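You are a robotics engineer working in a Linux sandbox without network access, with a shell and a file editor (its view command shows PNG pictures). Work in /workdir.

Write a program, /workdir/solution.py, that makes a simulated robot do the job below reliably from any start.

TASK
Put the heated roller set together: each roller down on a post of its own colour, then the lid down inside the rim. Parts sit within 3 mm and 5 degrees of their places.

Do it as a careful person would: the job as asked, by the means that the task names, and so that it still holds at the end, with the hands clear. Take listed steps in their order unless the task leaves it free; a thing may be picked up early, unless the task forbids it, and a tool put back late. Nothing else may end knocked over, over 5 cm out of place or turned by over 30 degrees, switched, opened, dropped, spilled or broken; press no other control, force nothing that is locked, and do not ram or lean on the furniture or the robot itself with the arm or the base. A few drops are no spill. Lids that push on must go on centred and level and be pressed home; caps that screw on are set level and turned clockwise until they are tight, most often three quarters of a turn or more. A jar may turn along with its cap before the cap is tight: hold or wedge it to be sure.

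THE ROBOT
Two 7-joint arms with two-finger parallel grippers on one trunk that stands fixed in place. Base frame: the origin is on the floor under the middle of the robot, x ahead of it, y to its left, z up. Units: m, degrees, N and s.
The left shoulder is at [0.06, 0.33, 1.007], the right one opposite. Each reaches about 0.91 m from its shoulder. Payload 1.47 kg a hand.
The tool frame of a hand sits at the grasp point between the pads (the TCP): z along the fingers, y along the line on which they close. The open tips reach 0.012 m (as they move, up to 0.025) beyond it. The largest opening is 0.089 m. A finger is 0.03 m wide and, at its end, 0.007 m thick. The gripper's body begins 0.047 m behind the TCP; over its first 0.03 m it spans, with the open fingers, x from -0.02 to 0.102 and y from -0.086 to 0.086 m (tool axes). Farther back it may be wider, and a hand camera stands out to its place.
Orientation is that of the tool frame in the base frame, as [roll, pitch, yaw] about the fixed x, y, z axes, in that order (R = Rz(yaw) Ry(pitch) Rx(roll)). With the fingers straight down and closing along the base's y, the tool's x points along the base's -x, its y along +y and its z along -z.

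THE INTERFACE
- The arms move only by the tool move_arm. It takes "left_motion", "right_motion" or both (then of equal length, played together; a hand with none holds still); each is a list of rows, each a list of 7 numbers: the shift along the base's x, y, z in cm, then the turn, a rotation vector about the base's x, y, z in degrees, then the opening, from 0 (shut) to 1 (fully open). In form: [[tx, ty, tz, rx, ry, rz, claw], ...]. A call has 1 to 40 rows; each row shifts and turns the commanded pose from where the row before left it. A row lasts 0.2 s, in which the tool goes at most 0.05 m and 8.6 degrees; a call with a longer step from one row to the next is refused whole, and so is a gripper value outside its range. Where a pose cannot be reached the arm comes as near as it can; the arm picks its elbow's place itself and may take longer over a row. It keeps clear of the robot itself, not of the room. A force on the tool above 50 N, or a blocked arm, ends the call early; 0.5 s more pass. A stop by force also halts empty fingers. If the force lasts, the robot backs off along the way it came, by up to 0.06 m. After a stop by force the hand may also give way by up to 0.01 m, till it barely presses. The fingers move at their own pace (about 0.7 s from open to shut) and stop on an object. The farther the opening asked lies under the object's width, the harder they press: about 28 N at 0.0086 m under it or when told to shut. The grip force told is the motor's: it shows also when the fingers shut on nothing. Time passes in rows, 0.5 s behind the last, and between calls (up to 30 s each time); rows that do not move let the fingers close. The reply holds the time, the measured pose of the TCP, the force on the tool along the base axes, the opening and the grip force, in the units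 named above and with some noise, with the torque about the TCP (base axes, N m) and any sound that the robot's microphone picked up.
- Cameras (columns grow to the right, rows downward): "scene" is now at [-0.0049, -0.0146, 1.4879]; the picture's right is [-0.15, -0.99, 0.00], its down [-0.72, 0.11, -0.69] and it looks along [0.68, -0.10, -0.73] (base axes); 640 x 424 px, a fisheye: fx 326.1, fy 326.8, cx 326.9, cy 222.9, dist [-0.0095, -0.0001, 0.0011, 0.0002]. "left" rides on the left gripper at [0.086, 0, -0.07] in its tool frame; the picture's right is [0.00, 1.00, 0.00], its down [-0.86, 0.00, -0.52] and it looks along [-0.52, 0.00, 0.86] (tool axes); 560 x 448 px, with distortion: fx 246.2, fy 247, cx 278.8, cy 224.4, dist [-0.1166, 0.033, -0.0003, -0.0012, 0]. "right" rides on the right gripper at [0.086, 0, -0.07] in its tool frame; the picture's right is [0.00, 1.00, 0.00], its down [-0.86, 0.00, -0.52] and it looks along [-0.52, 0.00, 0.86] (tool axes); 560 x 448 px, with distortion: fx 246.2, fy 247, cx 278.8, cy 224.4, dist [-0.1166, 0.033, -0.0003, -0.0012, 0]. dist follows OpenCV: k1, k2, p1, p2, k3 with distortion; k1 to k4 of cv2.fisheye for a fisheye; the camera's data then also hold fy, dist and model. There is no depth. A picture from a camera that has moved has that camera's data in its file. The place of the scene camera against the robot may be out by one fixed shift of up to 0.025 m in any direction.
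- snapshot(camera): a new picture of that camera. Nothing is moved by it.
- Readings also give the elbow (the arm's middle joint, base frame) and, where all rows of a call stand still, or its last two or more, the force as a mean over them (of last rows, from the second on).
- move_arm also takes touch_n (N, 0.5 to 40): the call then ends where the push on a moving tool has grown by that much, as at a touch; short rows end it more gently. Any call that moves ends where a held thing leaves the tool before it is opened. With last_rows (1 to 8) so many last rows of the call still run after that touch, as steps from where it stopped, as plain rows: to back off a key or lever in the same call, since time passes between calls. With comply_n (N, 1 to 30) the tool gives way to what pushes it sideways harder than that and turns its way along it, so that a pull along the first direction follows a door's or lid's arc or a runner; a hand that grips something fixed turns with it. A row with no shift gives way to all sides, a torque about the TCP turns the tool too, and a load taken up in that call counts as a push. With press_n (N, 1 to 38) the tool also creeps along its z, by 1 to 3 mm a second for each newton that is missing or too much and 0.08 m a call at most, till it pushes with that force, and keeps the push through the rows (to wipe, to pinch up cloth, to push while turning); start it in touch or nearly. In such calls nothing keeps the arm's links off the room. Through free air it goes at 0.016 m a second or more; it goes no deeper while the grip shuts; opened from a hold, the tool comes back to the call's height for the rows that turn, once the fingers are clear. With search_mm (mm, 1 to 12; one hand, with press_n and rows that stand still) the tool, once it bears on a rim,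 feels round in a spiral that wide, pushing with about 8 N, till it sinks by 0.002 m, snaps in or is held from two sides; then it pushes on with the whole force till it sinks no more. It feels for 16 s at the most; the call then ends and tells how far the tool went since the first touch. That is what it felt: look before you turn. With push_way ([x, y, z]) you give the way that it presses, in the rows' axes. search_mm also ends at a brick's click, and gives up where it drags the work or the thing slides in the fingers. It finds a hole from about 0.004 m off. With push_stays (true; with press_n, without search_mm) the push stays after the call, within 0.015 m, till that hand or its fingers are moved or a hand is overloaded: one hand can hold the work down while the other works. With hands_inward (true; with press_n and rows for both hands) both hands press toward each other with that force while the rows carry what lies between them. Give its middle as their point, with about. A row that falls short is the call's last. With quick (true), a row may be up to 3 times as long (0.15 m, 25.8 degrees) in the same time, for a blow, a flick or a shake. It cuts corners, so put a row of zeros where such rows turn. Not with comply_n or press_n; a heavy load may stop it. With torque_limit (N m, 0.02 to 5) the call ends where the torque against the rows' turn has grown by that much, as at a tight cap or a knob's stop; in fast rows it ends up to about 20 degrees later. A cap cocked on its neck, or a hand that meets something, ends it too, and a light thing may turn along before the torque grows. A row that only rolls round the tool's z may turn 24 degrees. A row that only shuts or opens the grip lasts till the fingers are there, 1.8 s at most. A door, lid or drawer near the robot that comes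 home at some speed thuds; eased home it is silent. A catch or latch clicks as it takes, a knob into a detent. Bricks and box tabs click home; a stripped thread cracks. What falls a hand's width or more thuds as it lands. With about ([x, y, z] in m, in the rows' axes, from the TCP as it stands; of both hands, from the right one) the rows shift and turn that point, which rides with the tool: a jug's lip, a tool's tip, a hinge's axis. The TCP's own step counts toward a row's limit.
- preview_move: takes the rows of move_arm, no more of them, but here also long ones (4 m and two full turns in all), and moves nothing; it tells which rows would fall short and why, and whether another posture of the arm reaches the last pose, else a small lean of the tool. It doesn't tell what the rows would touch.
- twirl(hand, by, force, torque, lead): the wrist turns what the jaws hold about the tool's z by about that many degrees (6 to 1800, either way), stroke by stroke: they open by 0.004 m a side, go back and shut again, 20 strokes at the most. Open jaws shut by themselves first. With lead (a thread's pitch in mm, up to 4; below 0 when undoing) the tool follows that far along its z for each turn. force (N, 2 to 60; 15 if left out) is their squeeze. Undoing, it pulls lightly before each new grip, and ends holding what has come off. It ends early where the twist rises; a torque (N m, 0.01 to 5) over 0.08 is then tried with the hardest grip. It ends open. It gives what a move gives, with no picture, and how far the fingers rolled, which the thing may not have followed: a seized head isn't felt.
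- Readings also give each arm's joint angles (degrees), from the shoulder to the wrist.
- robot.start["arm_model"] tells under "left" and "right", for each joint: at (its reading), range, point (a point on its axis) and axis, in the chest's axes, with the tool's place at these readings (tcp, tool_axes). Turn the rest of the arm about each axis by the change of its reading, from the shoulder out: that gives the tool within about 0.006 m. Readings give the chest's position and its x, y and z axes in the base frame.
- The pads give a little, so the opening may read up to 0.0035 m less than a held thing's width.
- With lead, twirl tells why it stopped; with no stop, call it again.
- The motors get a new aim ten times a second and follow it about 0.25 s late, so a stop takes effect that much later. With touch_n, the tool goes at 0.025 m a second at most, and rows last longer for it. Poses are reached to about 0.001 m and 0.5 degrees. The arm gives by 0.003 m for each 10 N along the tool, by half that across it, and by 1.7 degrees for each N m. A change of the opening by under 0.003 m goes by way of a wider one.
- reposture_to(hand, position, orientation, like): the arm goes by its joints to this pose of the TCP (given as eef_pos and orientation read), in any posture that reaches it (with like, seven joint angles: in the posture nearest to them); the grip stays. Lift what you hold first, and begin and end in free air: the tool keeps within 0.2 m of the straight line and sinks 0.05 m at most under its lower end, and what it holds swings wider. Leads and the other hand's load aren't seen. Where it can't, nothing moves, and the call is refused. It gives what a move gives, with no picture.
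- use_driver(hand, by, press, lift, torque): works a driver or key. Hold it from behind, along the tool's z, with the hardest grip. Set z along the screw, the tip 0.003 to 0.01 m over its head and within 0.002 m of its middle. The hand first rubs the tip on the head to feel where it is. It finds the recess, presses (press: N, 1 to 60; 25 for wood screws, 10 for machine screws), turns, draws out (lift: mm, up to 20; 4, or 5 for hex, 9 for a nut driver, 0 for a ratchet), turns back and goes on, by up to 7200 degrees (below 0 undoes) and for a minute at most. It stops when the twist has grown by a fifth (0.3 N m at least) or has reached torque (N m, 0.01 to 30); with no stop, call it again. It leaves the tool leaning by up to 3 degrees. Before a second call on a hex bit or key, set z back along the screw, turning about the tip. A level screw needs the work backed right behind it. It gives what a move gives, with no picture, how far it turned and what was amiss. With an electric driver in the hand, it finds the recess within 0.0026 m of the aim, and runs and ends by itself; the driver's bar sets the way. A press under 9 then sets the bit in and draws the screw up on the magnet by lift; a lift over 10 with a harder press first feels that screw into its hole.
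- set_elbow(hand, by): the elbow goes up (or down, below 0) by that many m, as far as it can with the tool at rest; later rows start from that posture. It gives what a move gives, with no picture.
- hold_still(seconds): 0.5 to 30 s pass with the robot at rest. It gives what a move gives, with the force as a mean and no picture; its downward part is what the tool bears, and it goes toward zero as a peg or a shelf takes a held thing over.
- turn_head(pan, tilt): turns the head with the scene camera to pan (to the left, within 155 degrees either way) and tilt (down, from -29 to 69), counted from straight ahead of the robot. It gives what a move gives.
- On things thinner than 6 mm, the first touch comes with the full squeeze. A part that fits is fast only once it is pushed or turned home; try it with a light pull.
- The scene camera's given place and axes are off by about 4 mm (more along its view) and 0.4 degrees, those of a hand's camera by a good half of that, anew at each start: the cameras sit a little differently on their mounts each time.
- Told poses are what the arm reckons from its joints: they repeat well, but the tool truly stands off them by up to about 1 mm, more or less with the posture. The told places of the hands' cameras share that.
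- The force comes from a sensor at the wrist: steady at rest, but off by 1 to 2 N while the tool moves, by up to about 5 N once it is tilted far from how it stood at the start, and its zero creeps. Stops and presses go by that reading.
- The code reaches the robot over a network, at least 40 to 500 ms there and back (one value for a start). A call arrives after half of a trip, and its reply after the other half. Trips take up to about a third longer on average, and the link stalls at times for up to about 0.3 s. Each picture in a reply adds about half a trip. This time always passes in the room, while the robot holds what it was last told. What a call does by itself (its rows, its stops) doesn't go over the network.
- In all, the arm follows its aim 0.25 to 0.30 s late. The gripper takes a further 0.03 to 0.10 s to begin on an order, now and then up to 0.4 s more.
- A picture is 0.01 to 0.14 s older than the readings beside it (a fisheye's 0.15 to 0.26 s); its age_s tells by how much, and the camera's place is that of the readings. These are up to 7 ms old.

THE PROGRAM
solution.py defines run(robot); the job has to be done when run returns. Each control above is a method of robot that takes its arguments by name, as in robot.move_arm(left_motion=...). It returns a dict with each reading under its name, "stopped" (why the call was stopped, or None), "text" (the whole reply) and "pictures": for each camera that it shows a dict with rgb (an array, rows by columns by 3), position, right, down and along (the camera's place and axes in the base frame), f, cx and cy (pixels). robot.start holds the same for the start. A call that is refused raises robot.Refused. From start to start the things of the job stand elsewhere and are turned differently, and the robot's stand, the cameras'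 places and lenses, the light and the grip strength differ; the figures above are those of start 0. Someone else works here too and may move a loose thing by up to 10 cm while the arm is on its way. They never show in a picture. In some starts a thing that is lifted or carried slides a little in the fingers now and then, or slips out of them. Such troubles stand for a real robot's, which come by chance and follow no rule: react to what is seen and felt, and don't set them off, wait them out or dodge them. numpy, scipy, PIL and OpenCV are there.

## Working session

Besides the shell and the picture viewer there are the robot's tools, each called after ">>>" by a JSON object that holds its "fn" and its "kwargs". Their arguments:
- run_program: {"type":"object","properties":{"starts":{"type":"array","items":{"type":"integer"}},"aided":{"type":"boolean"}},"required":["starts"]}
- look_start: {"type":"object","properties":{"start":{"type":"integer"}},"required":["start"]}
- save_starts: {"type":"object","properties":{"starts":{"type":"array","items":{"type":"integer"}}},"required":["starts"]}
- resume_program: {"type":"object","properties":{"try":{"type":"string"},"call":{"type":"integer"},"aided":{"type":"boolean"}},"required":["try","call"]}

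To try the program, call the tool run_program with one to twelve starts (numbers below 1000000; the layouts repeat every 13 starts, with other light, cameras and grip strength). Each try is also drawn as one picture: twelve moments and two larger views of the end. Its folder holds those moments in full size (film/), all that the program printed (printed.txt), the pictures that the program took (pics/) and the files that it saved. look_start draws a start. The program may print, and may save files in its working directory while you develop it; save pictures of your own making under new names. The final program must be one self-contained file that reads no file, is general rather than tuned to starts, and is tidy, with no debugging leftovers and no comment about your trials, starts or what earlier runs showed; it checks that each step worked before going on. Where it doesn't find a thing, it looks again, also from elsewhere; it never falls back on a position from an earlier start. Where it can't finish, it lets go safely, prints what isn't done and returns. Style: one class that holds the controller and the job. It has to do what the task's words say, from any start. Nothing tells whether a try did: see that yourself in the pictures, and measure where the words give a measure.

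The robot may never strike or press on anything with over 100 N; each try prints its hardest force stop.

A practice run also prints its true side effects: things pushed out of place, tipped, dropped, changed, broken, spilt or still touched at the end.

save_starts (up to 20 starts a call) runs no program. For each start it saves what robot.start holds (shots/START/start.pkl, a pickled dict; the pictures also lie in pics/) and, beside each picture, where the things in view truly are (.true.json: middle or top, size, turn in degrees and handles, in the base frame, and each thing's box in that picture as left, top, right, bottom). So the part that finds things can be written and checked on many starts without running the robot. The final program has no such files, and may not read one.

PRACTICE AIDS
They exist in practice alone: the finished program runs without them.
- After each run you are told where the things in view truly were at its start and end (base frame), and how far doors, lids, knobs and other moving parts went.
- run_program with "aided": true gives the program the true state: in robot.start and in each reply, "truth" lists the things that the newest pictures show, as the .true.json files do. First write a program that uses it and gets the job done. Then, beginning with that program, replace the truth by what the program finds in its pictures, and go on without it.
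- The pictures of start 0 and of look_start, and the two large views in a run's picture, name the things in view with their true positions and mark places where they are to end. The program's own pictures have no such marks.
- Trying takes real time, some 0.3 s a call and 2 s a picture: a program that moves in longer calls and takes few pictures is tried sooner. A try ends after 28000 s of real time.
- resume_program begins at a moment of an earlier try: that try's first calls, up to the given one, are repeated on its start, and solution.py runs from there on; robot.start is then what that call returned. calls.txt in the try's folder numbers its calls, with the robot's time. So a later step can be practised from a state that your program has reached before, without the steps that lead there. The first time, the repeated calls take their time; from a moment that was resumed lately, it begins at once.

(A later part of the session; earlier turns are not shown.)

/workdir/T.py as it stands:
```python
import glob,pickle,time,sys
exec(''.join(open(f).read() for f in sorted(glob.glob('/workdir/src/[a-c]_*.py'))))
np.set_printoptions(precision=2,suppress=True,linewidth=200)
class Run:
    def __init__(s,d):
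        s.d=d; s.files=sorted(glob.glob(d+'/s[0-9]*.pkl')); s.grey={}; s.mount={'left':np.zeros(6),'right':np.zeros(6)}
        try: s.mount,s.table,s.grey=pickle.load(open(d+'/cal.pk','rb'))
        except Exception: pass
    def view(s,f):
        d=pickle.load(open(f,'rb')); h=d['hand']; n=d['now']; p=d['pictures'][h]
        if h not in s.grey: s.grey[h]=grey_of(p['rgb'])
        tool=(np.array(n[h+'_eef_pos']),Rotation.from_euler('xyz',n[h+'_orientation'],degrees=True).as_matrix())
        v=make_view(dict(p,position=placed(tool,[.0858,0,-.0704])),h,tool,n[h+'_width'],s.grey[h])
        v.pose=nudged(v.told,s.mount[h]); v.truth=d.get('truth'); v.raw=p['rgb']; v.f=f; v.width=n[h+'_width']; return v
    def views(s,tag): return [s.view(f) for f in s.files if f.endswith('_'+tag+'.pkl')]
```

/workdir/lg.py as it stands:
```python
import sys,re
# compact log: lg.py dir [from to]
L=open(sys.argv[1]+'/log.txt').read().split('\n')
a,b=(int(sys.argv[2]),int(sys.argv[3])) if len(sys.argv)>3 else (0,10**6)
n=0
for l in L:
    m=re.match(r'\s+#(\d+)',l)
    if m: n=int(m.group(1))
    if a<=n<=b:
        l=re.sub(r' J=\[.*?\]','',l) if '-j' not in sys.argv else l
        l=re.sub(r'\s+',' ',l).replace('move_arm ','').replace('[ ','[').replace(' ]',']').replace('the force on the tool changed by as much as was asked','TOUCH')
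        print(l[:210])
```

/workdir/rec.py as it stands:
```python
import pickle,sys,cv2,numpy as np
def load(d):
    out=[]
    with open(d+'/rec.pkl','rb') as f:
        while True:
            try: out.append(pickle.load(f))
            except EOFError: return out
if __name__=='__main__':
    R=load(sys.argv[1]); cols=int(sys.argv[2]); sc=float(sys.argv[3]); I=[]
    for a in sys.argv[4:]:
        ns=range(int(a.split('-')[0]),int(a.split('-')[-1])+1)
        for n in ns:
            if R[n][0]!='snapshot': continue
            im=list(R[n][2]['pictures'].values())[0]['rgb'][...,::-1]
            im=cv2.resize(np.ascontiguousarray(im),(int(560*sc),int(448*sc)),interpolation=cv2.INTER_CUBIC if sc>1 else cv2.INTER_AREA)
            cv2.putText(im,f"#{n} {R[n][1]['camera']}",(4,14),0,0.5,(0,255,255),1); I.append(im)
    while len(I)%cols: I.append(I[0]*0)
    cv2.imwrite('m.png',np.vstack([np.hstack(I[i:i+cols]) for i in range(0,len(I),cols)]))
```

```bash
cd /workdir && cat src/c_parts.py && sed -n 1,330p src/d_job.py
```

```text
# ---------------------------------------------------------------- finding the parts

def make_part(kind, pose, post=None):
    return SimpleNamespace(kind=kind, pose=pose, post=post, moves=0)


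def body_of(part):
    return placed(part.pose, MODEL[part.kind].corners)


def middle_of(roller):
    return placed(roller.pose, ROLLER_HEIGHT / 2 * UP)


def stands(part):
    return lean(part.pose[1][:, 2]) < 10


def prism_of(part):
    """The upright prism that holds a part, as an obstacle."""
    body = body_of(part)
    if part.kind in RADIUS and lean(part.pose[1][:, 2]) < 1:
        return (part.pose[0], np.eye(3)), np.zeros(2), RADIUS[part.kind], body[:, 2].max()
    centre, size, angle = cv2.minAreaRect(body[:, :2].astype(np.float32) * 1000)
    return (at_height(centre, 0) / 1000, yawed(angle)), np.array(size) / 2000, 0, body[:, 2].max()


def holds_of(roller, floor):
    """Ways to hold a roller, by its sides or its ends, with the fingertips over the floor.

    For each angle between fingers and roller: origins, axes and costs of tool poses, and the width.
    """
    foot, axis, radius = roller.pose[0], roller.pose[1][:, 2], RADIUS[roller.kind]
    spins = Rotation.from_euler('ZY', [bearing(axis), lean(axis)], degrees=True).as_matrix() @ HEADINGS
    line = foot + np.arange(0.001, ROLLER_HEIGHT, 0.002)[:, None] * axis
    sides = grid([0.056, 0.047, 0.038, 0.028, 0.016, 0.007], [0], [0, 0.007, 0.013])
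    ends = grid([ROLLER_HEIGHT / 2], [0, -0.007, 0.007], [0, 0.007])
    ways = [(hand_axes(0, angle), 2 * radius, sides) for angle in range(-180, 180, 5)]
    for hold, width, points in ways + [(hand_axes(0, 0, roll), ROLLER_HEIGHT, ends) for roll in (90, -90)]:
        axes = spins @ hold
        axes = axes[workable(axes) & (np.abs(hand_angles(axes)[:, 1] - 10) < 47)]
        along, aside, back = np.tile(points, (len(axes), 1)).T
        axes = np.repeat(axes, len(points), axis=0)
        origins = foot + along[:, None] * axis + aside[:, None] * axes[..., 0]
        back = back + np.maximum(floor + tip_depth(width, axes) - origins[:, 2], 0) / -axes[:, 2, 2]
        origins = origins - back[:, None] * axes[..., 2]
        x, _, z = ((line - origins[:, None]) @ axes).transpose(2, 0, 1)
        gripped = 0.002 * ((np.abs(x) < 0.014) & (np.abs(z - tip_length(width) + 0.019) < 0.016)).sum(1)
        costs = 150 * np.maximum(0.026 - gripped, 0) + 60 * (0.056 - along) + 100 * np.abs(aside) + 40 * back
        good = (gripped > 0.009) & (z.min(1) > radius - 0.045)
        if good.any():
            yield origins[good], axes[good], costs[good], width


def sound(fit, count, share=0.6):
    """Whether enough edge points bear a fit out."""
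    return fit.count >= count and fit.share >= share


def find_heater(views, guess, seated, spread=None):
    """Fits the heater by its rim, discs and seated rollers; with a spread, searches for it first."""
    guesses = [guess]
    if spread is not None:
        origin, axes = search_pose(views, 'heater', guess, (*spread, 0, 0, 0, 90), (guess[0], np.eye(3)))
        guesses = [(origin, axes), (origin, axes @ yawed(180))]
    base = np.vstack([MODEL['heater'].fine] + [painted(disc(i), TINT[kind])
                                               for i, (kind, _) in enumerate(POSTS) if i not in seated])
    standing = [on_deck(i, i in seated) for i in range(len(POSTS))]
    fits = []
    for pose in guesses:
        for reaches in ((0.006, 0.003), (0.002, 0.0012)):
            sights = [(without(view, [placed(pose, body) for body in standing], 2), base) for view in views]
            if seated:
                sights += [(view, np.vstack([cap_outline(*POSTS[i])[::2] for i in seated])) for view in views]
            fit = fit_pose(sights, pose, (0.004, 0.004, 0.002, 0.1, 0.1, 2), reaches)
            pose = fit.pose
        fits.append(fit)
    return max(fits, key=lambda fit: fit.count)


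def find_part(views, kind, guess, axes, slack, spread=None):
    """Fits a roller or the lid within the slack; with a spread, searches for it first.

    Slack and spread are three shifts along these axes and three turns round the part's middle.
    """
    middle = MODEL[kind].core.mean(0)
    if spread is not None:
        guess = search_pose(views, kind, guess, spread, (placed(guess, middle), axes))
    return fit_pose([(view, MODEL[kind].fine) for view in views], guess, slack,
                    (0.005, 0.003, 0.0015, 0.001), (placed(guess, middle), axes))


def cap_end_up(views, kind, pose):
    """A roller's pose, turned end for end if its hole shows where its white cap should be."""
    other = compose(pose, (ROLLER_HEIGHT * UP, FINGERS_DOWN))
    evidence = 0.0
    for sign, end in ((1, pose), (-1, other)):
        for view in views:
            sight = view.pose[0] - placed(end, ROLLER_HEIGHT * UP)
            squareness = unit(sight) @ end[1][:, 2]
            inner, outer = (project(view, placed(end, circle(share * RADIUS[kind], ROLLER_HEIGHT, 12)))
                            for share in (0.42, 0.82))
            if squareness > 0.25 and sample(view.free, inner).min() > 0.9:
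                lighter = np.median(sample(view.tone, inner)[:, 2]) - np.median(sample(view.tone, outer)[:, 2])
                evidence += sign * (lighter - 0.05) * squareness / (sight @ sight)
    return pose if evidence >= 0 else other


def find_held_cap(view, kind, guess):
    """The centre of a held roller's cap, or None if it doesn't show."""
    centre, eye = placed(guess, ROLLER_HEIGHT * UP), view.pose[0]
    dots = red_dots(view)
    dots = dots[np.linalg.norm(dots - project(view, centre), axis=1) < 60]
    if not len(dots) or unit(eye - centre) @ guess[1][:, 2] < 0.5:
        return None
    centres = eye + rays(view, dots) * np.linalg.norm(centre - eye) * np.arange(0.9, 1.25, 0.1)[:, None, None]
    centre = centres.reshape(-1, 3)[cap_score(view, centres, guess[1], kind).argmax()]
    sight = centre, turn_between(UP, unit(eye - centre))
    fit = fit_pose([(view, cap_outline(kind, -ROLLER_HEIGHT * UP))], (centre, guess[1]),
                   (0.002, 0.002, 0.015, 6, 6, 0), (0.003, 0.0015, 0.001), sight)
    return fit.pose[0] if sound(fit, 26, 0.8) else None


def find_held_roller(view, kind, guess, cap):
    """Fits a held roller whose cap has been found, trying how far it may have swung in the fingers."""
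    pivot, hanging = (cap, view.tool[1]), (cap - ROLLER_HEIGHT * guess[1][:, 2], guess[1])
    fits = [fit_pose([(view, MODEL[kind].fine)], nudged(hanging, np.array([0, 0, 0, 0, swing, 0]), pivot),
                     (0.001, 0.001, 0.001, 1, 4, 1), (0.004, 0.002, 0.001), pivot)
            for swing in (0, -7, 7, -14, 14, -21, 21)]
    best = max(fit.share for fit in fits)
    return next(fit for fit in fits if fit.share > best - 0.06)


# ---------------------------------------------------------------- the robot and its job

def require(condition, complaint):
    if not condition:
        raise RuntimeError(complaint)


class Job:
    """The controller of both arms, what is known of the table, and the steps of the job."""

    def __init__(self, robot):
        self.robot, self.now = robot, robot.start
        self.opening = dict.fromkeys(SIDE, OPENING)
        self.shoulder = {hand: np.array(self.now['chest position']) + [0.06, 0.33 * SIDE[hand], 0] for hand in SIDE}
        self.camera_error = {hand: self.now['pictures'][hand]['position'] - placed(self.tool(hand), CAMERA_AT)
                             for hand in SIDE}
        self.mount, self.grey = None, {}
        self.hand = self.held = None
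        self.table = self.spots = self.heater = self.lid = None
        self.rollers, self.seated, self.lid_on = [], set(), False
        self.tried, self.lifted_out = [], 0

    # ------------------------------------------------------------ moving

    def tool(self, hand=None):
        hand = hand or self.hand
        turn = Rotation.from_euler('xyz', self.now[hand + '_orientation'], degrees=True)
        return np.array(self.now[hand + '_eef_pos']), turn.as_matrix()

    def width(self):
        return self.now[self.hand + '_width']

    def azimuth(self, hand, point):
        return bearing(point - self.shoulder[hand])

    def rows(self, hand, way, step, turn):
        """Rows from the measured pose through these poses; the wrist never turns through its stop."""
        def numbers(pose):
            angles, ahead = hand_angles(pose[1]), self.azimuth(hand, pose[0])
            return np.r_[pose[0], ahead + wrap(angles[0] - ahead), angles[1:]]

        stops = [numbers(pose) for pose in [self.tool(hand), *way]]
        path = stops[:1]
        for a, b in zip(stops, stops[1:]):
            count = max(np.linalg.norm((b - a)[:3]) / step, np.linalg.norm((b - a)[3:]) / turn, 1)
            path += list(np.linspace(a, b, int(np.ceil(count)) + 1)[1:])
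        return [[*(100 * (b - a)[:3]).tolist(),
                 *Rotation.from_matrix(hand_axes(*b[3:]) @ hand_axes(*a[3:]).T).as_rotvec(degrees=True).tolist(),
                 float(self.opening[hand] / OPENING)] for a, b in zip(path, path[1:])]

    def play(self, rows, **options):
        """Plays rows on the working hand, and checks that what it held is still there."""
        for first in range(0, len(rows), 40):
            self.now = self.robot.move_arm(**{self.hand + '_motion': rows[first:first + 40]}, **options)
            if self.now['stopped']:
                break
        if self.held and (self.now['stopped'] or self.width() < self.held.width - 0.002):
            self.now = dict(self.robot.hold_still(seconds=0.8), stopped=self.now['stopped'])
        if self.held and self.width() < 0.01:
            kind, self.held = self.held.kind, None
            raise RuntimeError(f'the {NAME[kind]} slipped out of the fingers')

    def move(self, way, step=0.04):
        """Moves through free air."""
        rows = self.rows(self.hand, way, min(step, 0.03) if self.held else step, 7.5)
        self.play(rows + [[0] * 6 + rows[-1][6:]])
        require(not self.now['stopped'], f"the arm was stopped: {self.now['stopped']}")
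        miss = compose(inverse(way[-1]), self.tool())
        require(np.linalg.norm(miss[0]) < 0.008 and Rotation.from_matrix(miss[1]).magnitude() < 0.06,
                'the arm fell short')

    def feel(self, way):
        """Moves slowly till something is touched; tells how far over the last pose that was."""
        self.play(self.rows(self.hand, way, 0.005, 2.0), touch_n=TOUCH)
        return self.tool()[0][2] - way[-1][0][2]

    def grip(self, opening):
        self.opening[self.hand] = min(opening, OPENING)
        self.play([[0] * 6 + [float(self.opening[self.hand] / OPENING)]] * 3)

    def safe_height(self, *orientations):
        """The height of the TCP at which the hand and its load pass over everything."""
        if self.table is None:
            return self.tool()[0][2]
        top = max([self.table + DECK + ROLLER_HEIGHT] + [body_of(part)[:, 2].max() for part in self.loose()])
        load = body_of(self.held) if self.held else np.zeros((1, 3))
        return top + 0.012 + max([0.055] + [-(load @ axes[2]).min() for axes in orientations])

    def rise(self):
        origin, axes = self.tool()
        if origin[2] < self.safe_height(axes) - 0.002:
            self.move([(at_height(origin, self.safe_height(axes)), axes)], 0.03)

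    def travel(self, target):
        """Goes up, across and, where the target lies lower, down to it."""
        origin, axes = self.tool()
        halfway = hand_axes(0, (hand_angles(axes)[1] + hand_angles(target[1])[1]) / 2)
        z = self.safe_height(axes, halfway, target[1])
        way = [(at_height(origin, z), axes)] if origin[2] < z - 0.004 else []
        way += [(at_height(target[0], z), target[1])] if target[0][2] < z - 0.004 else []
        self.move(way + [target])

    def home(self, hand):
        return self.shoulder[hand] + [0.42, 0.09 * SIDE[hand], 0.02], hand_axes(0, 10)

    def take_posture(self):
        """Brings the working hand home with its elbow up and its camera facing outwards."""
        origin, axes = self.home(self.hand)
        angles = Rotation.from_matrix(axes).as_euler('xyz', degrees=True)
        try:
            self.now = self.robot.reposture_to(hand=self.hand, position=origin.tolist(),
                                               orientation=angles.tolist(), like=ELBOW_UP)
        except self.robot.Refused:
            self.travel((origin, axes))

    def use(self, hand):
        """Makes this hand the working one, once the other is out of its way."""
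        if self.hand not in (None, hand):
            self.travel(self.home(self.hand))
        self.hand = hand

    # ------------------------------------------------------------ looking

    def look(self):
        picture = self.robot.snapshot(camera=self.hand)['pictures'][self.hand]
        picture = dict(picture, position=picture['position'] - self.camera_error[self.hand])
        if self.hand not in self.grey:
            self.grey[self.hand] = grey_of(picture['rgb'])
        view = make_view(picture, self.hand, self.tool(), self.width(), self.grey[self.hand])
        if self.mount:
            view.pose = nudged(view.told, self.mount[self.hand])
        return view

    def look_round(self, point):
        """Close pictures of a place from three sides, as far as the working hand reaches."""
        views, ahead = [], self.azimuth(self.hand, point)
        for turn, tilt in ((-60, 20), (0, 35), (60, 20)):
            axes = hand_axes(ahead + turn, tilt)
            origin = at_height(point - 0.07 * yawed(ahead + turn)[:, 0], self.safe_height(axes) + 0.02)
            for _ in range(12):
                if self.spare_reach(self.hand, origin, axes) < 0.015:
                    origin = origin - 0.02 * yawed(ahead)[:, 0]
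            self.travel((origin, axes))
            views.append(self.look())
        return views

    def survey(self):
        """Looks over the table till every part is found; a second round looks from elsewhere."""
        views = []
        for stations in STATIONS:
            for hand in sorted(SIDE, key=lambda hand: hand != self.hand):
                self.use(hand)
                self.opening[hand] = OPENING
                for x, y, height, heading, tilt in stations[hand]:
                    z = self.home(hand)[0][2] if self.table is None else self.table + height
                    self.travel((np.array([x, y, z]), hand_axes(heading, tilt)))
                    views.append(self.look())
                    if self.table is None:
                        caps = find_caps(views[-1], np.arange(z - 0.36, z - 0.08, 0.015))
                        if len(caps) >= 3:
                            self.table = np.median([cap.centre[2] for cap in caps]) - ROLLER_HEIGHT
            if self.table is not None and self.take_stock(views):
                return

    def take_stock(self, views):
        """Works out from the pictures where everything is; tells whether every part was found."""
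        if self.mount is None:
            z = self.table + ROLLER_HEIGHT
            groups = [g for g in group_caps([cap for view in views for cap in caps_at(view, z)]) if len(g) > 2]
            if len(groups) < 3:
                return False
            self.mount, z = calibrate(views, groups, z)
            self.table = z - ROLLER_HEIGHT
            for view in views:
                view.pose = nudged(view.told, self.mount[view.hand])
        area = at_height(WORK_MIDDLE, self.table), np.eye(3)
        fit = find_heater(views, area, self.seated, WORK_HALF)
        if not sound(fit, 150):
            return False
        self.heater = make_part('heater', fit.pose)
        self.lid = self.search_lid(views, area)
        self.rollers = []
        self.note_rollers(views)
        for kind in RADIUS:
            while self.missing(kind) > 0 and (stray := self.find_stray(views, kind)):
                self.rollers.append(stray)
        if self.spots is None:
            corners = np.vstack([body_of(part) for part in [self.heater, *self.loose()]])
            low, high = corners.min(0) + 0.03, corners.max(0) - 0.03
            self.spots = grid(np.arange(low[0], high[0], 0.025), np.arange(low[1], high[1], 0.025), [self.table])
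        return self.lid is not None and all(self.missing(kind) <= 0 for kind in RADIUS)

    def search_lid(self, views, area):
        """Searches for the lid flat on the table, and then lying anyhow on or against the heater."""
        seated = [body_of(self.on_post(i)) for i in self.seated]
        fit = find_part([without(view, [body_of(self.heater), *seated]) for view in views], 'lid', area,
                        np.eye(3), FLAT, (*WORK_HALF, 0, 0, 0, 90))
        if not sound(fit, 60, 0.8):
            askew = find_part(views, 'lid', raised(self.heater.pose, 0.055), self.heater.pose[1],
                              ANYHOW, (0.2, 0.18, 0.055, 35, 30, 90))
            fit = max(fit, askew, key=lambda fit: fit.count * fit.share)
        return make_part('lid', fit.pose) if sound(fit, 40, 0.5) else None

    def stray_places(self, views, kind):
        """Where the pictures agree on a roller's colour that nothing known accounts for, likeliest first."""
        xs, ys = (np.arange(-half, half, 0.006) for half in WORK_HALF)
        points = grid(xs, ys, [self.table + RADIUS[kind]]) + WORK_MIDDLE
        xs, ys = (np.arange(-half, half, 0.005) for half in RIM_OUTER + 0.015)
        points = np.vstack([points[clearance(points[:, None], [prism_of(self.heater)]) > 0.006],
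                            placed(self.heater.pose, grid(xs, ys, DECK + np.arange(0.016, 0.09, 0.012)))])
        support = np.zeros(len(points))
        for view in views:
            view = without(view, self.coloured(kind) + self.upright_bodies(), 1)
            image = cv2.blur(view.free * (likeness(view.tone, kind) - 0.55), (5, 5))
            support += sample(image, project(view, points))
        places = []
        while support.max() > 0.3 and len(places) < 3:
            places.append(points[support.argmax()])
            support[np.linalg.norm(points - places[-1], axis=1) < 0.04] = 0
        return places

    def unhidden(self, view, point, but=None):
        """The view without what stands in front of a point."""
        bodies = self.upright_bodies(but) + ([body_of(self.heater)] if self.beside_heater(point) > 0 else [])
        eye = view.pose[0]
        return without(view, [body for body in bodies if apart(eye, body.mean(0)) < apart(eye, point) - 0.01], 1)

    def search_roller(self, views, kind, point):
        """Searches near a point for a roller that lies, leans, stands upside down or stands in the heater."""
        views = [self.unhidden(view, point) for view in views if np.linalg.norm(view.pose[0] - point) < 0.45]
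        plain = [without(view, self.coloured(kind), 1) for view in views]
        half, tries, fits = ROLLER_HEIGHT / 2, [], []
        if self.beside_heater(point) > 0:
            lying = at_height(point, self.table + RADIUS[kind]) - [half, 0, 0], turn_between(UP, [1, 0, 0])
            tries += [(lying, FLAT, (0.03, 0.03, 0, 0, 0, 180)),
                      ((at_height(point, self.table), np.eye(3)), FLAT, (0.02, 0.02, 0, 0, 0, 0))]
        if self.beside_heater(point) < 0.05:
            tries += [((point - half * UP, np.eye(3)), ANYHOW, (0.025, 0.025, 0.022, tilt, tilt, 0))
                      for tilt in (25, 70, 130)]
        for guess, slack, spread in tries if views else []:
            pose = search_pose(plain, kind, guess, spread, (placed(guess, half * UP), np.eye(3)))
            fit = find_part(views, kind, cap_end_up(views, kind, pose), np.eye(3), slack)
            roller = make_part(kind, fit.pose)
            known = self.rollers + [self.on_post(i) for i in self.seated]
            if sound(fit, 40, 0.68) and all(np.linalg.norm(middle_of(roller) - middle_of(other)) > 0.02
                                            for other in known):
                fits.append((fit.count * fit.share * (1.2 if slack is FLAT else 1), roller))
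        return max(fits, key=lambda pair: pair[0])[1] if fits else None

    def find_stray(self, views, kind):
        """Finds one more roller of a kind, looking closer where the pictures don't settle it."""
        places = self.stray_places(views, kind)
        for closer, point in [(closer, point) for closer in (False, True) for point in places]:
            if closer:
                self.use(self.nearer_hand(point))
                views += self.look_round(point)
            if roller := self.search_roller(views, kind, point):
                return roller
        return None

    def note_rollers(self, views):
        """Brings the seated and the standing rollers up to date with these pictures."""
        def shown(part):
            ring = placed(part.pose, circle(CAP_SHARE * RADIUS[part.kind], ROLLER_HEIGHT, 8))
            return any(sample(view.free, project(view, ring)).min() > 0.9
                       and lean(unit(view.pose[0] - ring[0])) < 35
                       and np.linalg.norm(view.pose[0] - ring[0]) < 0.32 for view in views)

        views = [without(view, [body_of(self.lid)]) if self.lid else view for view in views]
        caps = [cap for view in views for cap in caps_at(view, self.heater.pose[0][2] + DECK + ROLLER_HEIGHT)]
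        for i in range(len(POSTS)):
            place = self.on_post(i)
            if any(cap.kind == place.kind and apart(cap.centre, place.pose[0]) < 0.005 for cap in caps):
                self.seated.add(i)
        views = [without(view, [body_of(self.on_post(i)) for i in self.seated], 0) for view in views]
        unmatched = list(self.rollers)
        for cap, *_ in group_caps([cap for view in views for cap in caps_at(view, self.table + ROLLER_HEIGHT)]):
            pose = at_height(cap.centre, self.table), np.eye(3)
            same = [part for part in self.rollers
                    if part.kind == cap.kind and apart(middle_of(part), cap.centre) < 0.018]
            if same:
                same[0].pose = pose
                unmatched = [part for part in unmatched if part is not same[0]]
            elif np.all(np.abs(cap.centre - WORK_MIDDLE)[:2] < WORK_HALF) and self.beside_heater(cap.centre) > 0:
                self.rollers.append(make_part(cap.kind, pose))
        for part in unmatched:
            if self.stands_on_table(part) and shown(part):
                self.forget(part)

    def track_heater(self, view):
        """Measures the heater anew; where it has been moved, looks round for it."""
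        def clear(view):
            hides = self.held and self.held.kind != 'lid'
            return without(view, [placed(view.tool, body_of(self.held))]) if hides else view

        fit = find_heater([clear(view)], self.heater.pose, self.seated)
        if not sound(fit, 40, 0.7) or apart(fit.pose[0], self.heater.pose[0]) > 0.005:
            self.rise()
            views = [clear(view) for view in self.look_round(self.heater.pose[0])]
            fit = find_heater(views, self.heater.pose, self.seated, (0.14, 0.14))
            require(sound(fit, 100), 'the heater is not where it was')
        self.heater.pose = fit.pose

    def measure_load(self, view, clear_behind):
        """Measures how the held part sits in the hand; tells whether that is now known.

        A roller's lower end can only be made out against the bare table. Elsewhere its cap shows
        whether it has moved since.
        """
        held, guess = self.held, compose(view.tool, self.held.pose)
        slack = (0.004, 0.003, 0.004, 1, 3, 1.5)
        if held.kind == 'lid':
            fit = find_part([view], 'lid', guess, view.tool[1], slack)
            if not sound(fit, 30, 0.8):
                fit = max(fit, find_part([view], 'lid', guess, view.tool[1], slack, (0.02, 0.003, 0.016, 2, 25, 3)),
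                          key=lambda fit: fit.count)
        elif (cap := find_held_cap(view, held.kind, guess)) is None:
            fit = find_part([view], held.kind, guess, view.tool[1], slack)
        elif clear_behind:
            fit, held.cap = find_held_roller(view, held.kind, guess, cap), project(view, cap)
        else:
            return held.cap is not None and np.linalg.norm(project(view, cap) - held.cap) < 1.0
        if sound(fit, 22, 0.65):
            held.pose = compose(inverse(view.tool), fit.pose)
        return sound(fit, 22, 0.65)

    # ------------------------------------------------------------ what is known

    def loose(self):
        return self.rollers + ([self.lid] if self.lid else [])
```

```bash
cd /workdir && sed -n 330,720p src/d_job.py; cat hook_drop.py dbg_tail.py sim.py
```

```text
        return self.rollers + ([self.lid] if self.lid else [])

    def forget(self, part):
        self.rollers = [other for other in self.rollers if other is not part]
        self.lid = None if part is self.lid else self.lid
        self.seated.discard(part.post)
        self.lifted_out += part.post is not None

    def stands_on_table(self, roller):
        return stands(roller) and roller.pose[0][2] < self.table + 0.01

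    def on_post(self, i):
        kind, foot = POSTS[i]
        return make_part(kind, compose(self.heater.pose, (foot, np.eye(3))), i)

    def free_posts(self, kind):
        return [i for i, (own, _) in enumerate(POSTS) if own == kind and i not in self.seated]

    def missing(self, kind):
        return len(self.free_posts(kind)) - sum(part.kind == kind for part in self.rollers)

    def beside_heater(self, point):
        """How far a point lies outside the heater's outline."""
        return clearance(at_height(point, -1)[None], [prism_of(self.heater)])

    def upright_bodies(self, but=None):
        """Corners of the parts and posts, which may hide a stray roller."""
        return ([body_of(part) for part in self.loose() if part is not but]
                + [placed(self.heater.pose, on_deck(i, i in self.seated)) for i in range(len(POSTS))])

    def coloured(self, kind):
        """Corners of all that is known to have about this roller's colour."""
        parts = [part for part in self.loose() if TINT[part.kind] == TINT[kind]]
        parts += [self.on_post(i) for i in self.seated if POSTS[i][0] == kind]
        return [body_of(part) for part in parts] + [placed(self.heater.pose, disc(i))
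                                                    for i, (own, _) in enumerate(POSTS) if own == kind]

    def prisms(self, but=None):
        return [prism_of(part) for part in self.loose() if part is not but]

    def heater_prisms(self, seated):
        pose, z = self.heater.pose, self.heater.pose[0][2]
        prisms = [(pose, RIM_OUTER, 0, z + DECK)]
        for across in np.eye(3)[:2]:
            half = np.where(across[:2], (RIM_OUTER - RIM_INNER) / 2, RIM_OUTER)
            offset = across * np.r_[(RIM_OUTER + RIM_INNER) / 2, 0]
            prisms += [(compose(pose, (sign * offset, np.eye(3))), half, 0, z + RIM_TOP) for sign in (1, -1)]
        return prisms + [prism_of(self.on_post(i)) if i in seated else
                         (self.on_post(i).pose, np.zeros(2), POST_RADIUS, z + POST_TOP) for i in range(len(POSTS))]

    def obstacles(self, but):
        """Everything on the table as prisms, but for one part."""
        return self.prisms(but) + self.heater_prisms(self.seated - {but.post})

    # ------------------------------------------------------------ planning

    def nearer_hand(self, point):
        return min(SIDE, key=lambda hand: apart(point, self.shoulder[hand]))

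    def spare_reach(self, hand, origins, axes):
        """How much farther the arm could stretch at these tool poses."""
        back = self.shoulder[hand] - origins + WRIST_BACK * axes[..., 2]
        along = (back * axes[..., 2]).sum(-1)
        across = np.sqrt(np.maximum((back * back).sum(-1) - along ** 2, 0))
        return ARM_LENGTH - np.hypot(along, across - WRIST_ASIDE)

    def cheapest(self, hand, origins, axes, costs, opening, obstacles):
        """Index and cost of the best tool pose, weighing reach, the wrist's angles and room for the hand."""
        above = origins * [1, 1, 0] + np.maximum(origins[:, 2:] + 0.07, self.table + 0.175) * UP
        spare = np.minimum(self.spare_reach(hand, origins, axes), self.spare_reach(hand, above, axes))
        heading, tilt, roll = hand_angles(axes).T
        twist = np.abs(wrap(heading - self.azimuth(hand, origins)))
        costs = costs + 60 * np.maximum(0.03 - spare, 0) + (twist / 60) ** 2 + ((tilt - 25) / 40) ** 2
        costs = np.where((spare > 0.002) & (twist < 130) & workable(axes), costs + (roll / 15) ** 2, np.inf)
        order, points, best = np.argsort(costs), hand_points(opening), (0, np.inf)
        for batch in np.split(order, range(16, len(order), 16))[:40]:
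            if costs[batch[0]] >= best[1]:
                break
            cloud = origins[batch, None] + points @ axes[batch].transpose(0, 2, 1)
            room = clearance(cloud, obstacles)
            total = np.where((room < 0.001) | (cloud[..., 2].min(1) < self.table), np.inf,
                             costs[batch] + 300 * np.maximum(0.012 - room, 0))
            best = min(best, (batch[total.argmin()], total.min()), key=lambda pair: pair[1])
        return best

    def roller_grasps(self, roller, hand, obstacles):
        """For each angle between fingers and roller the best grasp: cost, tool pose, opening and width."""
        floor = max(body_of(roller)[:, 2].min(), self.table) + 0.002
        for origins, axes, costs, width in holds_of(roller, floor):
            best = np.inf,
            for extra, penalty in ((0.024, 0), (0.012, 1.5), (0.005, 4)):
                if penalty < best[0]:
                    i, cost = self.cheapest(hand, origins, axes, costs + penalty, width + extra, obstacles)
                    best = min(best, (cost, (origins[i], axes[i]), width + extra, width), key=lambda g: g[0])
            if best[0] < np.inf:
                yield best

    def lid_grasps(self, lid, hand, obstacles):
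        """The grasps of the handle, across it or at need along it, in the same form."""
        for heading in (0, 90, 180, 270):
            width = 2 * HANDLE_HALF[0 if heading % 180 else 1]
            for tilt in range(0, 46, 5):
                axes = hand_axes(heading, tilt)
                tool = compose(lid.pose, ((LID_HEIGHT + 0.003 + tip_depth(width, axes)) * UP, axes))
                penalty = (4 if heading % 180 else 0) + ((tilt - 18) / 15) ** 2
                _, cost = self.cheapest(hand, tool[0][None], tool[1][None], penalty, width + 0.028, obstacles)
                if cost < np.inf:
                    yield cost, tool, width + 0.028, width

    def roller_places(self, roller, hand, held, width, posts):
        """The best place for a roller held like this: a post, else upright or lying on the table."""
        axis, obstacles = held[1][:, 2], self.obstacles(roller)
        room = clearance(self.spots[:, None], obstacles)
        spots, room = self.spots[room > 0.04], room[room > 0.04]
        far = apart(spots, self.shoulder[self.nearer_hand(self.heater.pose[0])])
        costs = (6 + 5 * roller.moves + 60 * np.maximum(0.08 - room, 0) + 2 * apart(spots, roller.pose[0])
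                 + np.clip(40 * (far - 0.70), 0, 4))
        upright = np.degrees(np.arctan2(axis[0], -axis[2]))
        if abs(axis[1]) > 0.7:
            choices = [(None, np.array([0, 1.0, 0]) * -np.sign(axis[1]), 20, spots, costs + 12)]
        else:
            steep = np.array([((upright - 25) / 15) ** 2 + 9 * (upright > 38)])
            choices = [(i, UP, upright, self.on_post(i).pose[0][None], steep)
                       for i in self.free_posts(roller.kind) if posts and 10 < upright < 52
                       and clearance(body_of(self.on_post(i)), self.prisms(roller)) > 0]
            choices += [(None, UP, upright, spots, costs)]
            choices += [(None, np.array([sign, 0, 0]), wrap(upright - 90 * sign), spots, costs + 12)
                        for sign in (1, -1) if not stands(roller)]
        best = SimpleNamespace(cost=np.inf)
        for post, way, tilt, feet, costs in choices:
            level = turn_between(hand_axes(0, tilt) @ axis, way) @ hand_axes(0, tilt)
            if not (workable(level) and len(feet) and costs.min() < best.cost):
                continue
            axes = np.tile(HEADINGS @ level, (len(feet), 1, 1))
            feet, costs = np.repeat(feet, len(HEADINGS), axis=0), np.repeat(costs, len(HEADINGS))
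            origins = feet - axes @ held[0]
            if way is not UP:
                costs = costs + (wrap(bearing(-axes @ axis) - self.azimuth(hand, feet)) / 35) ** 2
                origins += RADIUS[roller.kind] * UP - ROLLER_HEIGHT / 2 * axes @ axis
                origins[:, 2] = np.maximum(origins[:, 2], self.table + 0.001 + tip_depth(width, level))
            opening = width + (0.02 if post is None else 0.006)
            i, cost = self.cheapest(hand, origins, axes, costs, opening, obstacles)
            if cost < best.cost:
                best = SimpleNamespace(cost=cost, tool=(origins[i], axes[i]), post=post, opening=opening,
                                       in_heater=post is not None)
        return best

    def lid_places(self, hand, held, width):
        """The better way round to set the lid, held like this, into the rim."""
        tools = [compose(compose(self.heater.pose, (DECK * UP, yawed(turn))), inverse(held)) for turn in (0, 180)]
        i, cost = self.cheapest(hand, *map(np.array, zip(*tools)), 0, width, [])
        return SimpleNamespace(cost=cost, tool=tools[i], post=None, opening=width + 0.02, in_heater=True)

    def place_for(self, part, hand, held, width, posts=True):
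        if part.kind == 'lid':
            return self.lid_places(hand, held, width)
        return self.roller_places(part, hand, held, width, posts and part.post is None)

    def plan(self, parts):
        """The cheapest way of taking one of these parts a step on that the arm confirms, or None."""
        plans = []
        for part in parts:
            for hand in SIDE:
                grasps = self.lid_grasps if part.kind == 'lid' else self.roller_grasps
                plans += [SimpleNamespace(cost=cost + 0.5 * (hand != self.hand) + 3 * self.attempts(hand, tool),
                                          part=part, hand=hand, tool=tool, opening=opening, width=width, place=None)
                          for cost, tool, opening, width in grasps(part, hand, self.obstacles(part))]
        refused = 0
        while plans and refused < 12:
            plan = plans.pop(np.argmin([plan.cost for plan in plans]))
            if plan.place is None:
                plan.place = self.place_for(plan.part, plan.hand, compose(inverse(plan.tool), plan.part.pose),
                                            plan.width)
                plan.cost += plan.place.cost
                plans += [plan] * bool(plan.cost < np.inf)
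            elif self.in_reach(plan):
                return plan
            else:
                refused += 1
        return None

    def attempts(self, hand, tool):
        """How often a grasp like this one has been tried."""
        return sum(other == hand and np.linalg.norm(origin - tool[0]) < 0.015 and np.trace(axes.T @ tool[1]) > 2.96
                   for other, (origin, axes) in self.tried)

    def in_reach(self, plan):
        self.use(plan.hand)
        over = [(at_height(tool[0], max(tool[0][2] + 0.07, self.table + 0.175)), tool[1])
                for tool in (plan.tool, plan.place.tool)]
        rows = self.rows(plan.hand, [over[0], plan.tool, *over, plan.place.tool], 0.1, 20)
        return 'every row is in reach' in self.robot.preview_move(**{plan.hand + '_motion': rows[:40]})['text']

    def awkward(self, roller):
        """Whether a roller has fallen, or will be hard to get at once the other posts are filled."""
        if not self.stands_on_table(roller):
            return True
        full = self.heater_prisms(range(len(POSTS)))
        return not any(cost < 4 for hand in SIDE for cost, *_ in self.roller_grasps(roller, hand, full))

    def choices(self):
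        """Groups of parts to go on with, the most pressing first; else in the order of the leaflet."""
        if len(self.seated) == len(POSTS):
            yield [self.lid] if self.lid else []
            return
        wanted = [roller for roller in self.rollers if self.free_posts(roller.kind)]
        awkward = [roller for roller in wanted if self.awkward(roller)]
        yield awkward
        others = [roller for roller in wanted if all(roller is not other for other in awkward)]
        others += [self.on_post(i) for i in self.seated if self.lifted_out < 5]
        for gap, roller in sorted(((min(apart(middle_of(one), middle_of(roller)) for one in awkward), roller)
                                   for roller in others if awkward), key=lambda pair: pair[0]):
            if gap < 0.10:
                yield [roller]
        for kind in RADIUS:
            yield [roller for roller in others if roller.kind == kind and roller.post is None]

    # ------------------------------------------------------------ the steps

    def find_again(self, part, view):
        """Corrects a part's pose from a close picture; tells whether it is still about there."""
        if part.post is not None:
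            self.track_heater(view)
            part.pose = self.on_post(part.post).pose
        elif part.kind != 'lid' and self.stands_on_table(part):
            count = len(self.rollers)
            self.note_rollers([view])
            require(len(self.rollers) >= count, 'a roller is not where it was')
            return any(other is part for other in self.rollers)
        else:
            flat = body_of(part)[:, 2].min() < self.table + 0.003 and abs(lean(part.pose[1][:, 2]) % 90 - 45) > 43
            view = view if part.kind == 'lid' else self.unhidden(view, middle_of(part), part)
            fit = find_part([view], part.kind, part.pose, np.eye(3), FLAT if flat else np.array(ANYHOW) / 2)
            require(sound(fit, 15, 0.5), f'the {NAME[part.kind]} is not where it was')
            part.pose = fit.pose
        return True

    def pick(self, plan):
        """Looks at the part from close by, grips it and lifts it. False if that needs a new plan."""
        part, before = plan.part, plan.part.pose
        self.opening[self.hand] = min(plan.opening, OPENING)
        hover = max(plan.tool[0][2] + 0.05, self.safe_height(plan.tool[1]) - 0.03)
        self.travel((at_height(plan.tool[0], hover), plan.tool[1]))
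        if not self.find_again(part, self.look()):
            return False
        turn = part.pose[1] @ before[1].T if part.kind == 'lid' else turn_between(before[1][:, 2], part.pose[1][:, 2])
        tool = part.pose[0] + turn @ (plan.tool[0] - before[0]), turn @ plan.tool[1]
        if apart(tool[0], plan.tool[0]) > 0.006 \
                or clearance(placed(tool, hand_points(plan.opening)), self.obstacles(part)) < -0.0015:
            return False
        self.tried.append((self.hand, tool))
        require(self.feel([(at_height(tool[0], hover - 0.005), tool[1]), tool]) < 0.004,
                'the fingers met something on their way down')
        self.grip(0)
        if abs(self.width() - plan.width) > 0.005:
            self.grip(plan.opening)
            raise RuntimeError(f'the fingers did not close on the {NAME[part.kind]}')
        self.held = SimpleNamespace(kind=part.kind, pose=compose(inverse(self.tool()), part.pose), part=part,
                                    width=self.width(), cap=None, taken_at=self.tool())
        self.forget(part)
        self.rise()
        return True

    def deliver(self):
        """Carries the held part to its place, measures both again there, and sets it down."""
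        held = self.held
        known = self.measure_load(self.look(), True)
        misses = 0
        for _ in range(8):
            require(known or held.kind != 'lid', 'the lid cannot be made out in the hand')
            place = self.place_for(held.part, self.hand, held.pose, held.width,
                                   known and held.cap is not None and misses < 2)
            require(place.cost < np.inf, f'there is no place in reach for the {NAME[held.kind]}')
            self.travel((at_height(place.tool[0], self.safe_height(place.tool[1])), place.tool[1]))
            if not place.in_heater:
                return self.set_on_table(place)
            goal = compose(inverse(self.heater.pose), compose(place.tool, held.pose))
            for gap in (0.014, -0.003) if held.kind == 'lid' else (-0.003,):
                view = self.look()
                known = self.measure_load(view, False)
                self.track_heater(view)
                tool = compose(compose(self.heater.pose, goal), inverse(held.pose))
                if not known or apart(tool[0], self.tool()[0]) > 0.006:
                    break
                short = self.feel([(at_height(tool[0], self.tool()[0][2] - 0.003), tool[1]), raised(tool, gap)])
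                if short + min(gap, 0) > (0.0025 if held.kind == 'lid' else 0.02):
                    misses += 1
                    break
            else:
                return self.let_go_in_heater(place)
            self.rise()
            if held.kind != 'lid' and not known:
                self.travel((at_height(held.taken_at[0], self.safe_height(held.taken_at[1])), held.taken_at[1]))
                known = self.measure_load(self.look(), True)
        raise RuntimeError(f'the {NAME[held.kind]} would not go in')

    def let_go(self, opening):
        self.held = None
        self.grip(opening)
        self.rise()

    def set_on_table(self, place):
        """Sets the held roller on a free spot, from where it can be gripped better."""
        held, tool = self.held, place.tool
        pose, view = compose(tool, held.pose), self.look()
        self.note_rollers([without(view, [placed(view.tool, body_of(held))])])
        self.measure_load(view, True)
        axes = turn_between(tool[1] @ held.pose[1][:, 2], pose[1][:, 2]) @ tool[1]
        depth = max(-(body_of(held) @ axes[2]).min(), tip_depth(held.width, axes))
        tool = at_height(tool[0], self.table + depth), axes
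        require(clearance(placed(pose, MODEL[held.kind].corners), self.obstacles(held.part)) > 0.005, 'the spot is taken')
        self.move([(at_height(tool[0], self.tool()[0][2]), tool[1])])
        require(self.feel([raised(tool, -0.006)]) < 0.018, 'the roller met something on its way down')
        origin = compose(self.tool(), held.pose)[0]
        roller = make_part(held.kind, (origin, pose[1]))
        roller.pose, roller.moves = raised(roller.pose, self.table - body_of(roller)[:, 2].min()), held.part.moves + 1
        self.rollers.append(roller)
        self.let_go(place.opening)

    def let_go_in_heater(self, place):
        """Lets go of a part that has gone down, and sees whether it sits as it should."""
        kind, pose = self.held.kind, compose(self.tool(), self.held.pose)
        self.let_go(place.opening)
        self.grip(OPENING)
        view = self.look()
        if kind != 'lid':
            self.note_rollers([view])
            require(place.post in self.seated, f'the {NAME[kind]} is not seen on its post')
            return
        self.track_heater(view)
        fit = find_part([view], 'lid', pose, pose[1], (0.004, 0.004, 0.005, 3, 2, 1.5))
        require(sound(fit, 25), 'the lid is not seen on the heater')
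        self.lid = make_part('lid', fit.pose)
        offset = placed(inverse(self.heater.pose), fit.pose[0]) - DECK * UP
        self.lid_on = abs(offset[2]) < 0.0022 and np.linalg.norm(offset[:2]) < 0.003

    def put_back(self):
        """Sets whatever is held down where it was picked up."""
        held = self.held
        self.travel((at_height(held.taken_at[0], self.safe_height(held.taken_at[1])), held.taken_at[1]))
        self.feel([raised(held.taken_at, -0.004)])
        self.let_go(held.width + 0.012)

    def get_clear(self):
        """Empties the working hand and brings it home, as far as that can be done."""
        for step in (self.put_back, self.set_down_here, self.rise, self.take_posture):
            try:
                if self.held or step in (self.rise, self.take_posture):
                    step()
            except (RuntimeError, self.robot.Refused) as trouble:
                print('While getting clear:', trouble)

    def set_down_here(self):
        origin, axes = self.tool()
        self.feel([(at_height(origin, self.table), axes)])
        self.let_go(self.held.width + 0.012)

    def advance(self):
        """Takes one part a step on. False if there is none to take."""
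        for parts in self.choices():
            if plan := self.plan(parts):
                if self.pick(plan):
                    self.deliver()
                return True
        return False

    def run(self):
        for self.hand in ('right', 'left'):
            self.get_clear()
        surveyed, idle = False, 0
        for _ in range(80):
            try:
                if not surveyed:
                    self.survey()
                surveyed = self.heater is not None and self.advance()
                idle = 0 if surveyed else idle + 1
            except (RuntimeError, self.robot.Refused) as trouble:
                print('Looking again, because', trouble)
                surveyed = False
                self.get_clear()
            if self.lid_on or idle > 2:
                break
        self.get_clear()
        for kind in RADIUS:
            if self.free_posts(kind):
                print(f'Not done: {len(self.free_posts(kind))} of the {kind} rollers not on a post.')
        print('The set is put together.' if self.lid_on else 'Not done: the lid is not down inside the rim.')


def run(robot):
    Job(robot).run()
def HOOK(job):
    rng = np.random.default_rng(int(abs(job.now['left_eef_pos'][0]) * 1e5) + SALT)
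    orig = job.deliver
    state = {'n': 0}
    def deliver():
        held = job.held
        if held.kind != 'lid' and stands(held.part) and held.part.moves == 0 and held.part.post is None and state['n'] < 3 and rng.random() < 0.35:
            state['n'] += 1
            p = placed(job.heater.pose, np.r_[rng.uniform(-1, 1, 2) * [0.12, 0.065], 0])
            axes = hand_axes(job.azimuth(job.hand, p), hand_angles(job.tool()[1])[1])
            tgt = at_height(p, job.safe_height(axes))
            if job.spare_reach(job.hand, tgt, axes) > 0.01:
                job.travel((tgt - 0.03 * axes[:, 1] * [1, 1, 0], axes))
                LOG('DROP', held.kind, 'at', placed(inverse(job.heater.pose), p), 'seated', sorted(job.seated))
                job.held = None; job.opening[job.hand] = 0.05
                job.move([(tgt + 0.03 * axes[:, 1] * [1, 1, 0], axes)], 0.02)
                raise RuntimeError('dropped on purpose')
        return orig()
    job.deliver = deliver
SALT = 1


# ======================= dev only
import pickle, time, traceback, os
np.set_printoptions(precision=4, suppress=True, linewidth=200)
_LOG = open('log.txt', 'w')
def LOG(*a):
    print(*a, file=_LOG); _LOG.flush()
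def _fp(pose):
    return f"{np.round(pose[0],4)} ax{np.round(pose[1][:,2],3)} yaw{bearing(pose[1][:,0]):.1f}"
def _ft(pose):
    return f"{np.round(pose[0],4)} {np.round(hand_angles(pose[1]),1)}"
class Spy:
    def __init__(s, robot):
        s._r, s.start, s.Refused, s.n, s.pics, s.rec = robot, robot.start, robot.Refused, 0, 0, []
        s.save('start', {}, robot.start)
    def save(s, name, kw, out):
        with open('rec.pkl', 'ab') as f:
            pickle.dump((name, kw, {k: v for k, v in out.items()} if isinstance(out, dict) else out), f)
    def __getattr__(s, name):
        fn = getattr(s._r, name)
        def call(**kw):
            s.n += 1
            try:
                out = fn(**kw)
            except s.Refused as e:
                LOG(f'  #{s.n} {name} REFUSED {e}'); s.save(name, kw, 'REFUSED ' + str(e)); raise
            s.save(name, kw, out)
            if name == 'snapshot':
                s.pics += 1
                LOG(f"  #{s.n} snap {s.pics} {kw['camera']}")
            elif name == 'preview_move':
                LOG(f"  #{s.n} preview {out['text'][:200]!r}")
            else:
                h = kw.get('hand') or ('left' if 'left_motion' in kw else 'right' if 'right_motion' in kw else JOB.hand)
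                rows = kw.get(h + '_motion', [])
                t = (np.array(out[h + '_eef_pos']), Rotation.from_euler('xyz', out[h + '_orientation'], degrees=True).as_matrix())
                LOG(f"  #{s.n} t={out['time']:.1f} {name} {h} rows={len(rows)} {'touch' if 'touch_n' in kw else ''} -> {_ft(t)} w={out[h+'_width']:.4f} F={out[h+'_force']} J={[round(x) for x in out[h+'_joint angles']]} {out['stopped'] or ''}",
                    ' '.join(l for l in out['text'].split('\n') if 'sound' in l.lower() or 'heard' in l.lower()))
            return out
        return call
def _wrap(name, fmt=None):
    f = getattr(Job, name)
    def g(self, *a, **k):
        t0 = time.process_time()
        try:
            r = f(self, *a, **k)
        except Exception as e:
            LOG(f'{name} RAISED {e!r}'); raise
        LOG(f'{name} [{time.process_time()-t0:.1f}s]', fmt(self, r, *a) if fmt else r)
        return r
    setattr(Job, name, g)
def _stock(self, r, *a):
    return (f"{r} table={self.table} seated={sorted(self.seated)} heater={self.heater and _fp(self.heater.pose)} lid={self.lid and _fp(self.lid.pose)}\n"
            + '\n'.join(f'      {p.kind} {_fp(p.pose)}' for p in self.rollers))
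_wrap('take_stock', _stock)
_wrap('plan', lambda s, r, *a: r and f"{r.part.kind} {_fp(r.part.pose)} {r.hand} cost={r.cost:.1f} grasp={_ft(r.tool)} open={r.opening:.3f} post={r.place.post} place={_ft(r.place.tool)}")
_wrap('pick', lambda s, r, p: f"{r} part={_fp(p.part.pose)}" + (f" held={_fp(s.held.pose)}" if s.held else ''))
_wrap('measure_load', lambda s, r, *a: f"{r} clear={a[1]} held={_fp(s.held.pose)} cap={s.held.cap}")
_wrap('track_heater', lambda s, r, *a: _fp(s.heater.pose))
_wrap('feel', lambda s, r, *a: f"short={r*1000:.1f}mm")
_wrap('let_go_in_heater', lambda s, r, *a: f"seated={sorted(s.seated)} lid_on={s.lid_on} lid={s.lid and _fp(s.lid.pose)}")
_wrap('set_on_table')
_wrap('deliver')
def _wrapf(name):
    f = globals()[name]
    def g(*a, **k):
        r = f(*a, **k)
        LOG(f'    {name} {a[1] if isinstance(a[1], str) else ""} n={len(a[0]) if isinstance(a[0], list) else 1} count={r.count} share={r.share:.2f} {_fp(r.pose)}')
        return r
    globals()[name] = g
for _n in ('find_heater', 'find_part', 'find_held_roller'):
    _wrapf(_n)
def run(robot):
    global JOB
    JOB = Job(Spy(robot))
    try:
        HOOK(JOB)
        JOB.run()
    except Exception:
        LOG(traceback.format_exc()); print(traceback.format_exc()[-600:])
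    LOG('END', JOB.lid_on, sorted(JOB.seated), 'time', JOB.now['time'])
def HOOK(job):
    pass
from T import *
exec(open('/workdir/src/d_job.py').read())
class R:
    Refused=KeyError
    def preview_move(s,**k): return {'text':'every row is in reach'}
def mk(n,heater,lid,rollers,seated,table=0.74):
    rob=R(); rob.start=pickle.load(open(f'shots/{n}/start.pkl','rb'))
    j=Job(rob); j.use=lambda h:setattr(j,'hand',h); j.table=table
    j.heater=make_part('heater',(np.array([*heater[:2],table]),yawed(heater[2])))
    j.lid=make_part('lid',(np.array([*lid[:2],table]),yawed(lid[2])))
    for k,x,y,*a in rollers:
        j.rollers.append(make_part(k,(np.array([x,y,table]),np.eye(3)) if not a else (np.array([x,y,table+RADIUS[k]]),turn_between(UP,yawed(a[0])[:,0]))))
    j.seated=set(seated)
    j.spots=grid(np.arange(0.55,0.86,0.025),np.arange(-0.4,0.2,0.025),[table])
    return j
```

```bash
cd /workdir && ls runs/011 && cat lg.py && cat rp.py && grep -n "^plan" runs/011/*7*/log.txt | grep -v "None$" | cut -c1-260 | head -50
```

```text
ls: cannot access 'runs/011': No such file or directory
```

```bash
cd /workdir && ls runs; cat lg.py; cat rp.py
```

```text
002_start1
003_start1
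004_start1
005_start1
006_start0
007_start1
007_start10
007_start11
007_start12
007_start2
007_start3
007_start4
007_start5
007_start6
007_start7
007_start8
007_start9
008_start1
008_start2
009_start0
009_start10
009_start11
009_start12
009_start13
009_start3
009_start4
009_start5
009_start6
009_start7
009_start8
009_start9
010_start0
010_start1
010_start10
010_start11
010_start12
010_start3
010_start4
010_start5
010_start6
010_start7
010_start8
010_start9
011_start0
011_start10
011_start7
import sys,re
# compact log: lg.py dir [from to]
L=open(sys.argv[1]+'/log.txt').read().split('\n')
a,b=(int(sys.argv[2]),int(sys.argv[3])) if len(sys.argv)>3 else (0,10**6)
n=0
for l in L:
    m=re.match(r'\s+#(\d+)',l)
    if m: n=int(m.group(1))
    if a<=n<=b:
        l=re.sub(r' J=\[.*?\]','',l) if '-j' not in sys.argv else l
        l=re.sub(r'\s+',' ',l).replace('move_arm ','').replace('[ ','[').replace(' ]',']').replace('the force on the tool changed by as much as was asked','TOUCH')
        print(l[:210])
# rebuild views of a recorded run with the current sources
from T import *
import re
from rec import load
exec(open('/workdir/src/d_job.py').read())
class Fake:
    Refused=KeyError
    def preview_move(s,**k): return {'text':'every row is in reach'}
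class Rec:
    def __init__(s,d):
        s.d=d; s.R=load(d); s.L=open(d+'/log.txt').read().split('\n')
        s.rob=Fake(); s.rob.start=s.R[0][2]; s.j=j=Job(s.rob); j.use=lambda h:setattr(j,'hand',h)
        s.stocks=[]; n=0; first=1
        for i,l in enumerate(s.L):
            m=re.match(r'\s+#(\d+) (.*)',l)
            if m:
                n=int(m.group(1))
                if 'reposture' in l: first=n
            if l.startswith('take_stock'): s.stocks.append((first,n,l))
        V=s.views(*s.stocks[0][:2]); j.table=0.74; j.take_stock(V)
    def view(s,n):
        j=s.j; k=n
        while s.R[k][0] in('snapshot','preview_move') or isinstance(s.R[k][2],str): k-=1
        j.now=s.R[k][2]; j.hand=s.R[n][1]['camera']; s.rob.snapshot=lambda camera:s.R[n][2]
        v=j.look(); v.n=n; v.truth=s.R[n][2].get('truth'); v.raw=s.R[n][2]['pictures'][j.hand]['rgb']; return v
    def views(s,a,b): return [s.view(n) for n in range(a,b+1) if s.R[n][0]=='snapshot']
def truths(V):
    out=[]
    for v in V:
        T=v.truth or []
        if isinstance(T,dict): T=[t for x in T.values() for t in x]
        for t in T:
            if 'roller' in t['name'] and 'heater' not in t['name'] and not any(np.linalg.norm(np.array(t['centre'])-o['centre'])<0.004 for o in out): out.append(t)
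    return out
def report(j,V):
    T=truths(V); P=j.rollers+[j.on_post(i) for i in j.seated]; used=set(); s=''
    for t in T:
        c=[(np.linalg.norm(middle_of(p)-t['centre']),i) for i,p in enumerate(P) if p.kind in t['name']]
        e,i=min(c) if c else (9,-1)
        if e<0.02: used.add(i)
        plain=abs(t['centre'][2]-0.7715)<0.001 or (e<0.02 and P[i].post is not None)
        if e>0.003 or not plain: s+=f"\n    {t['name']} {np.array(t['centre'])*1000} tilt {t['tilt']} err {e*1000:.1f}"+(f" lean {lean(P[i].pose[1][:,2]):.0f}" if e<0.02 else ' MISSED')
    for i,p in enumerate(P):
        if i not in used: s+=f"\n    FALSE {p.kind} {middle_of(p)*1000} post {p.post} lean {lean(p.pose[1][:,2]):.0f}"
    return s
```

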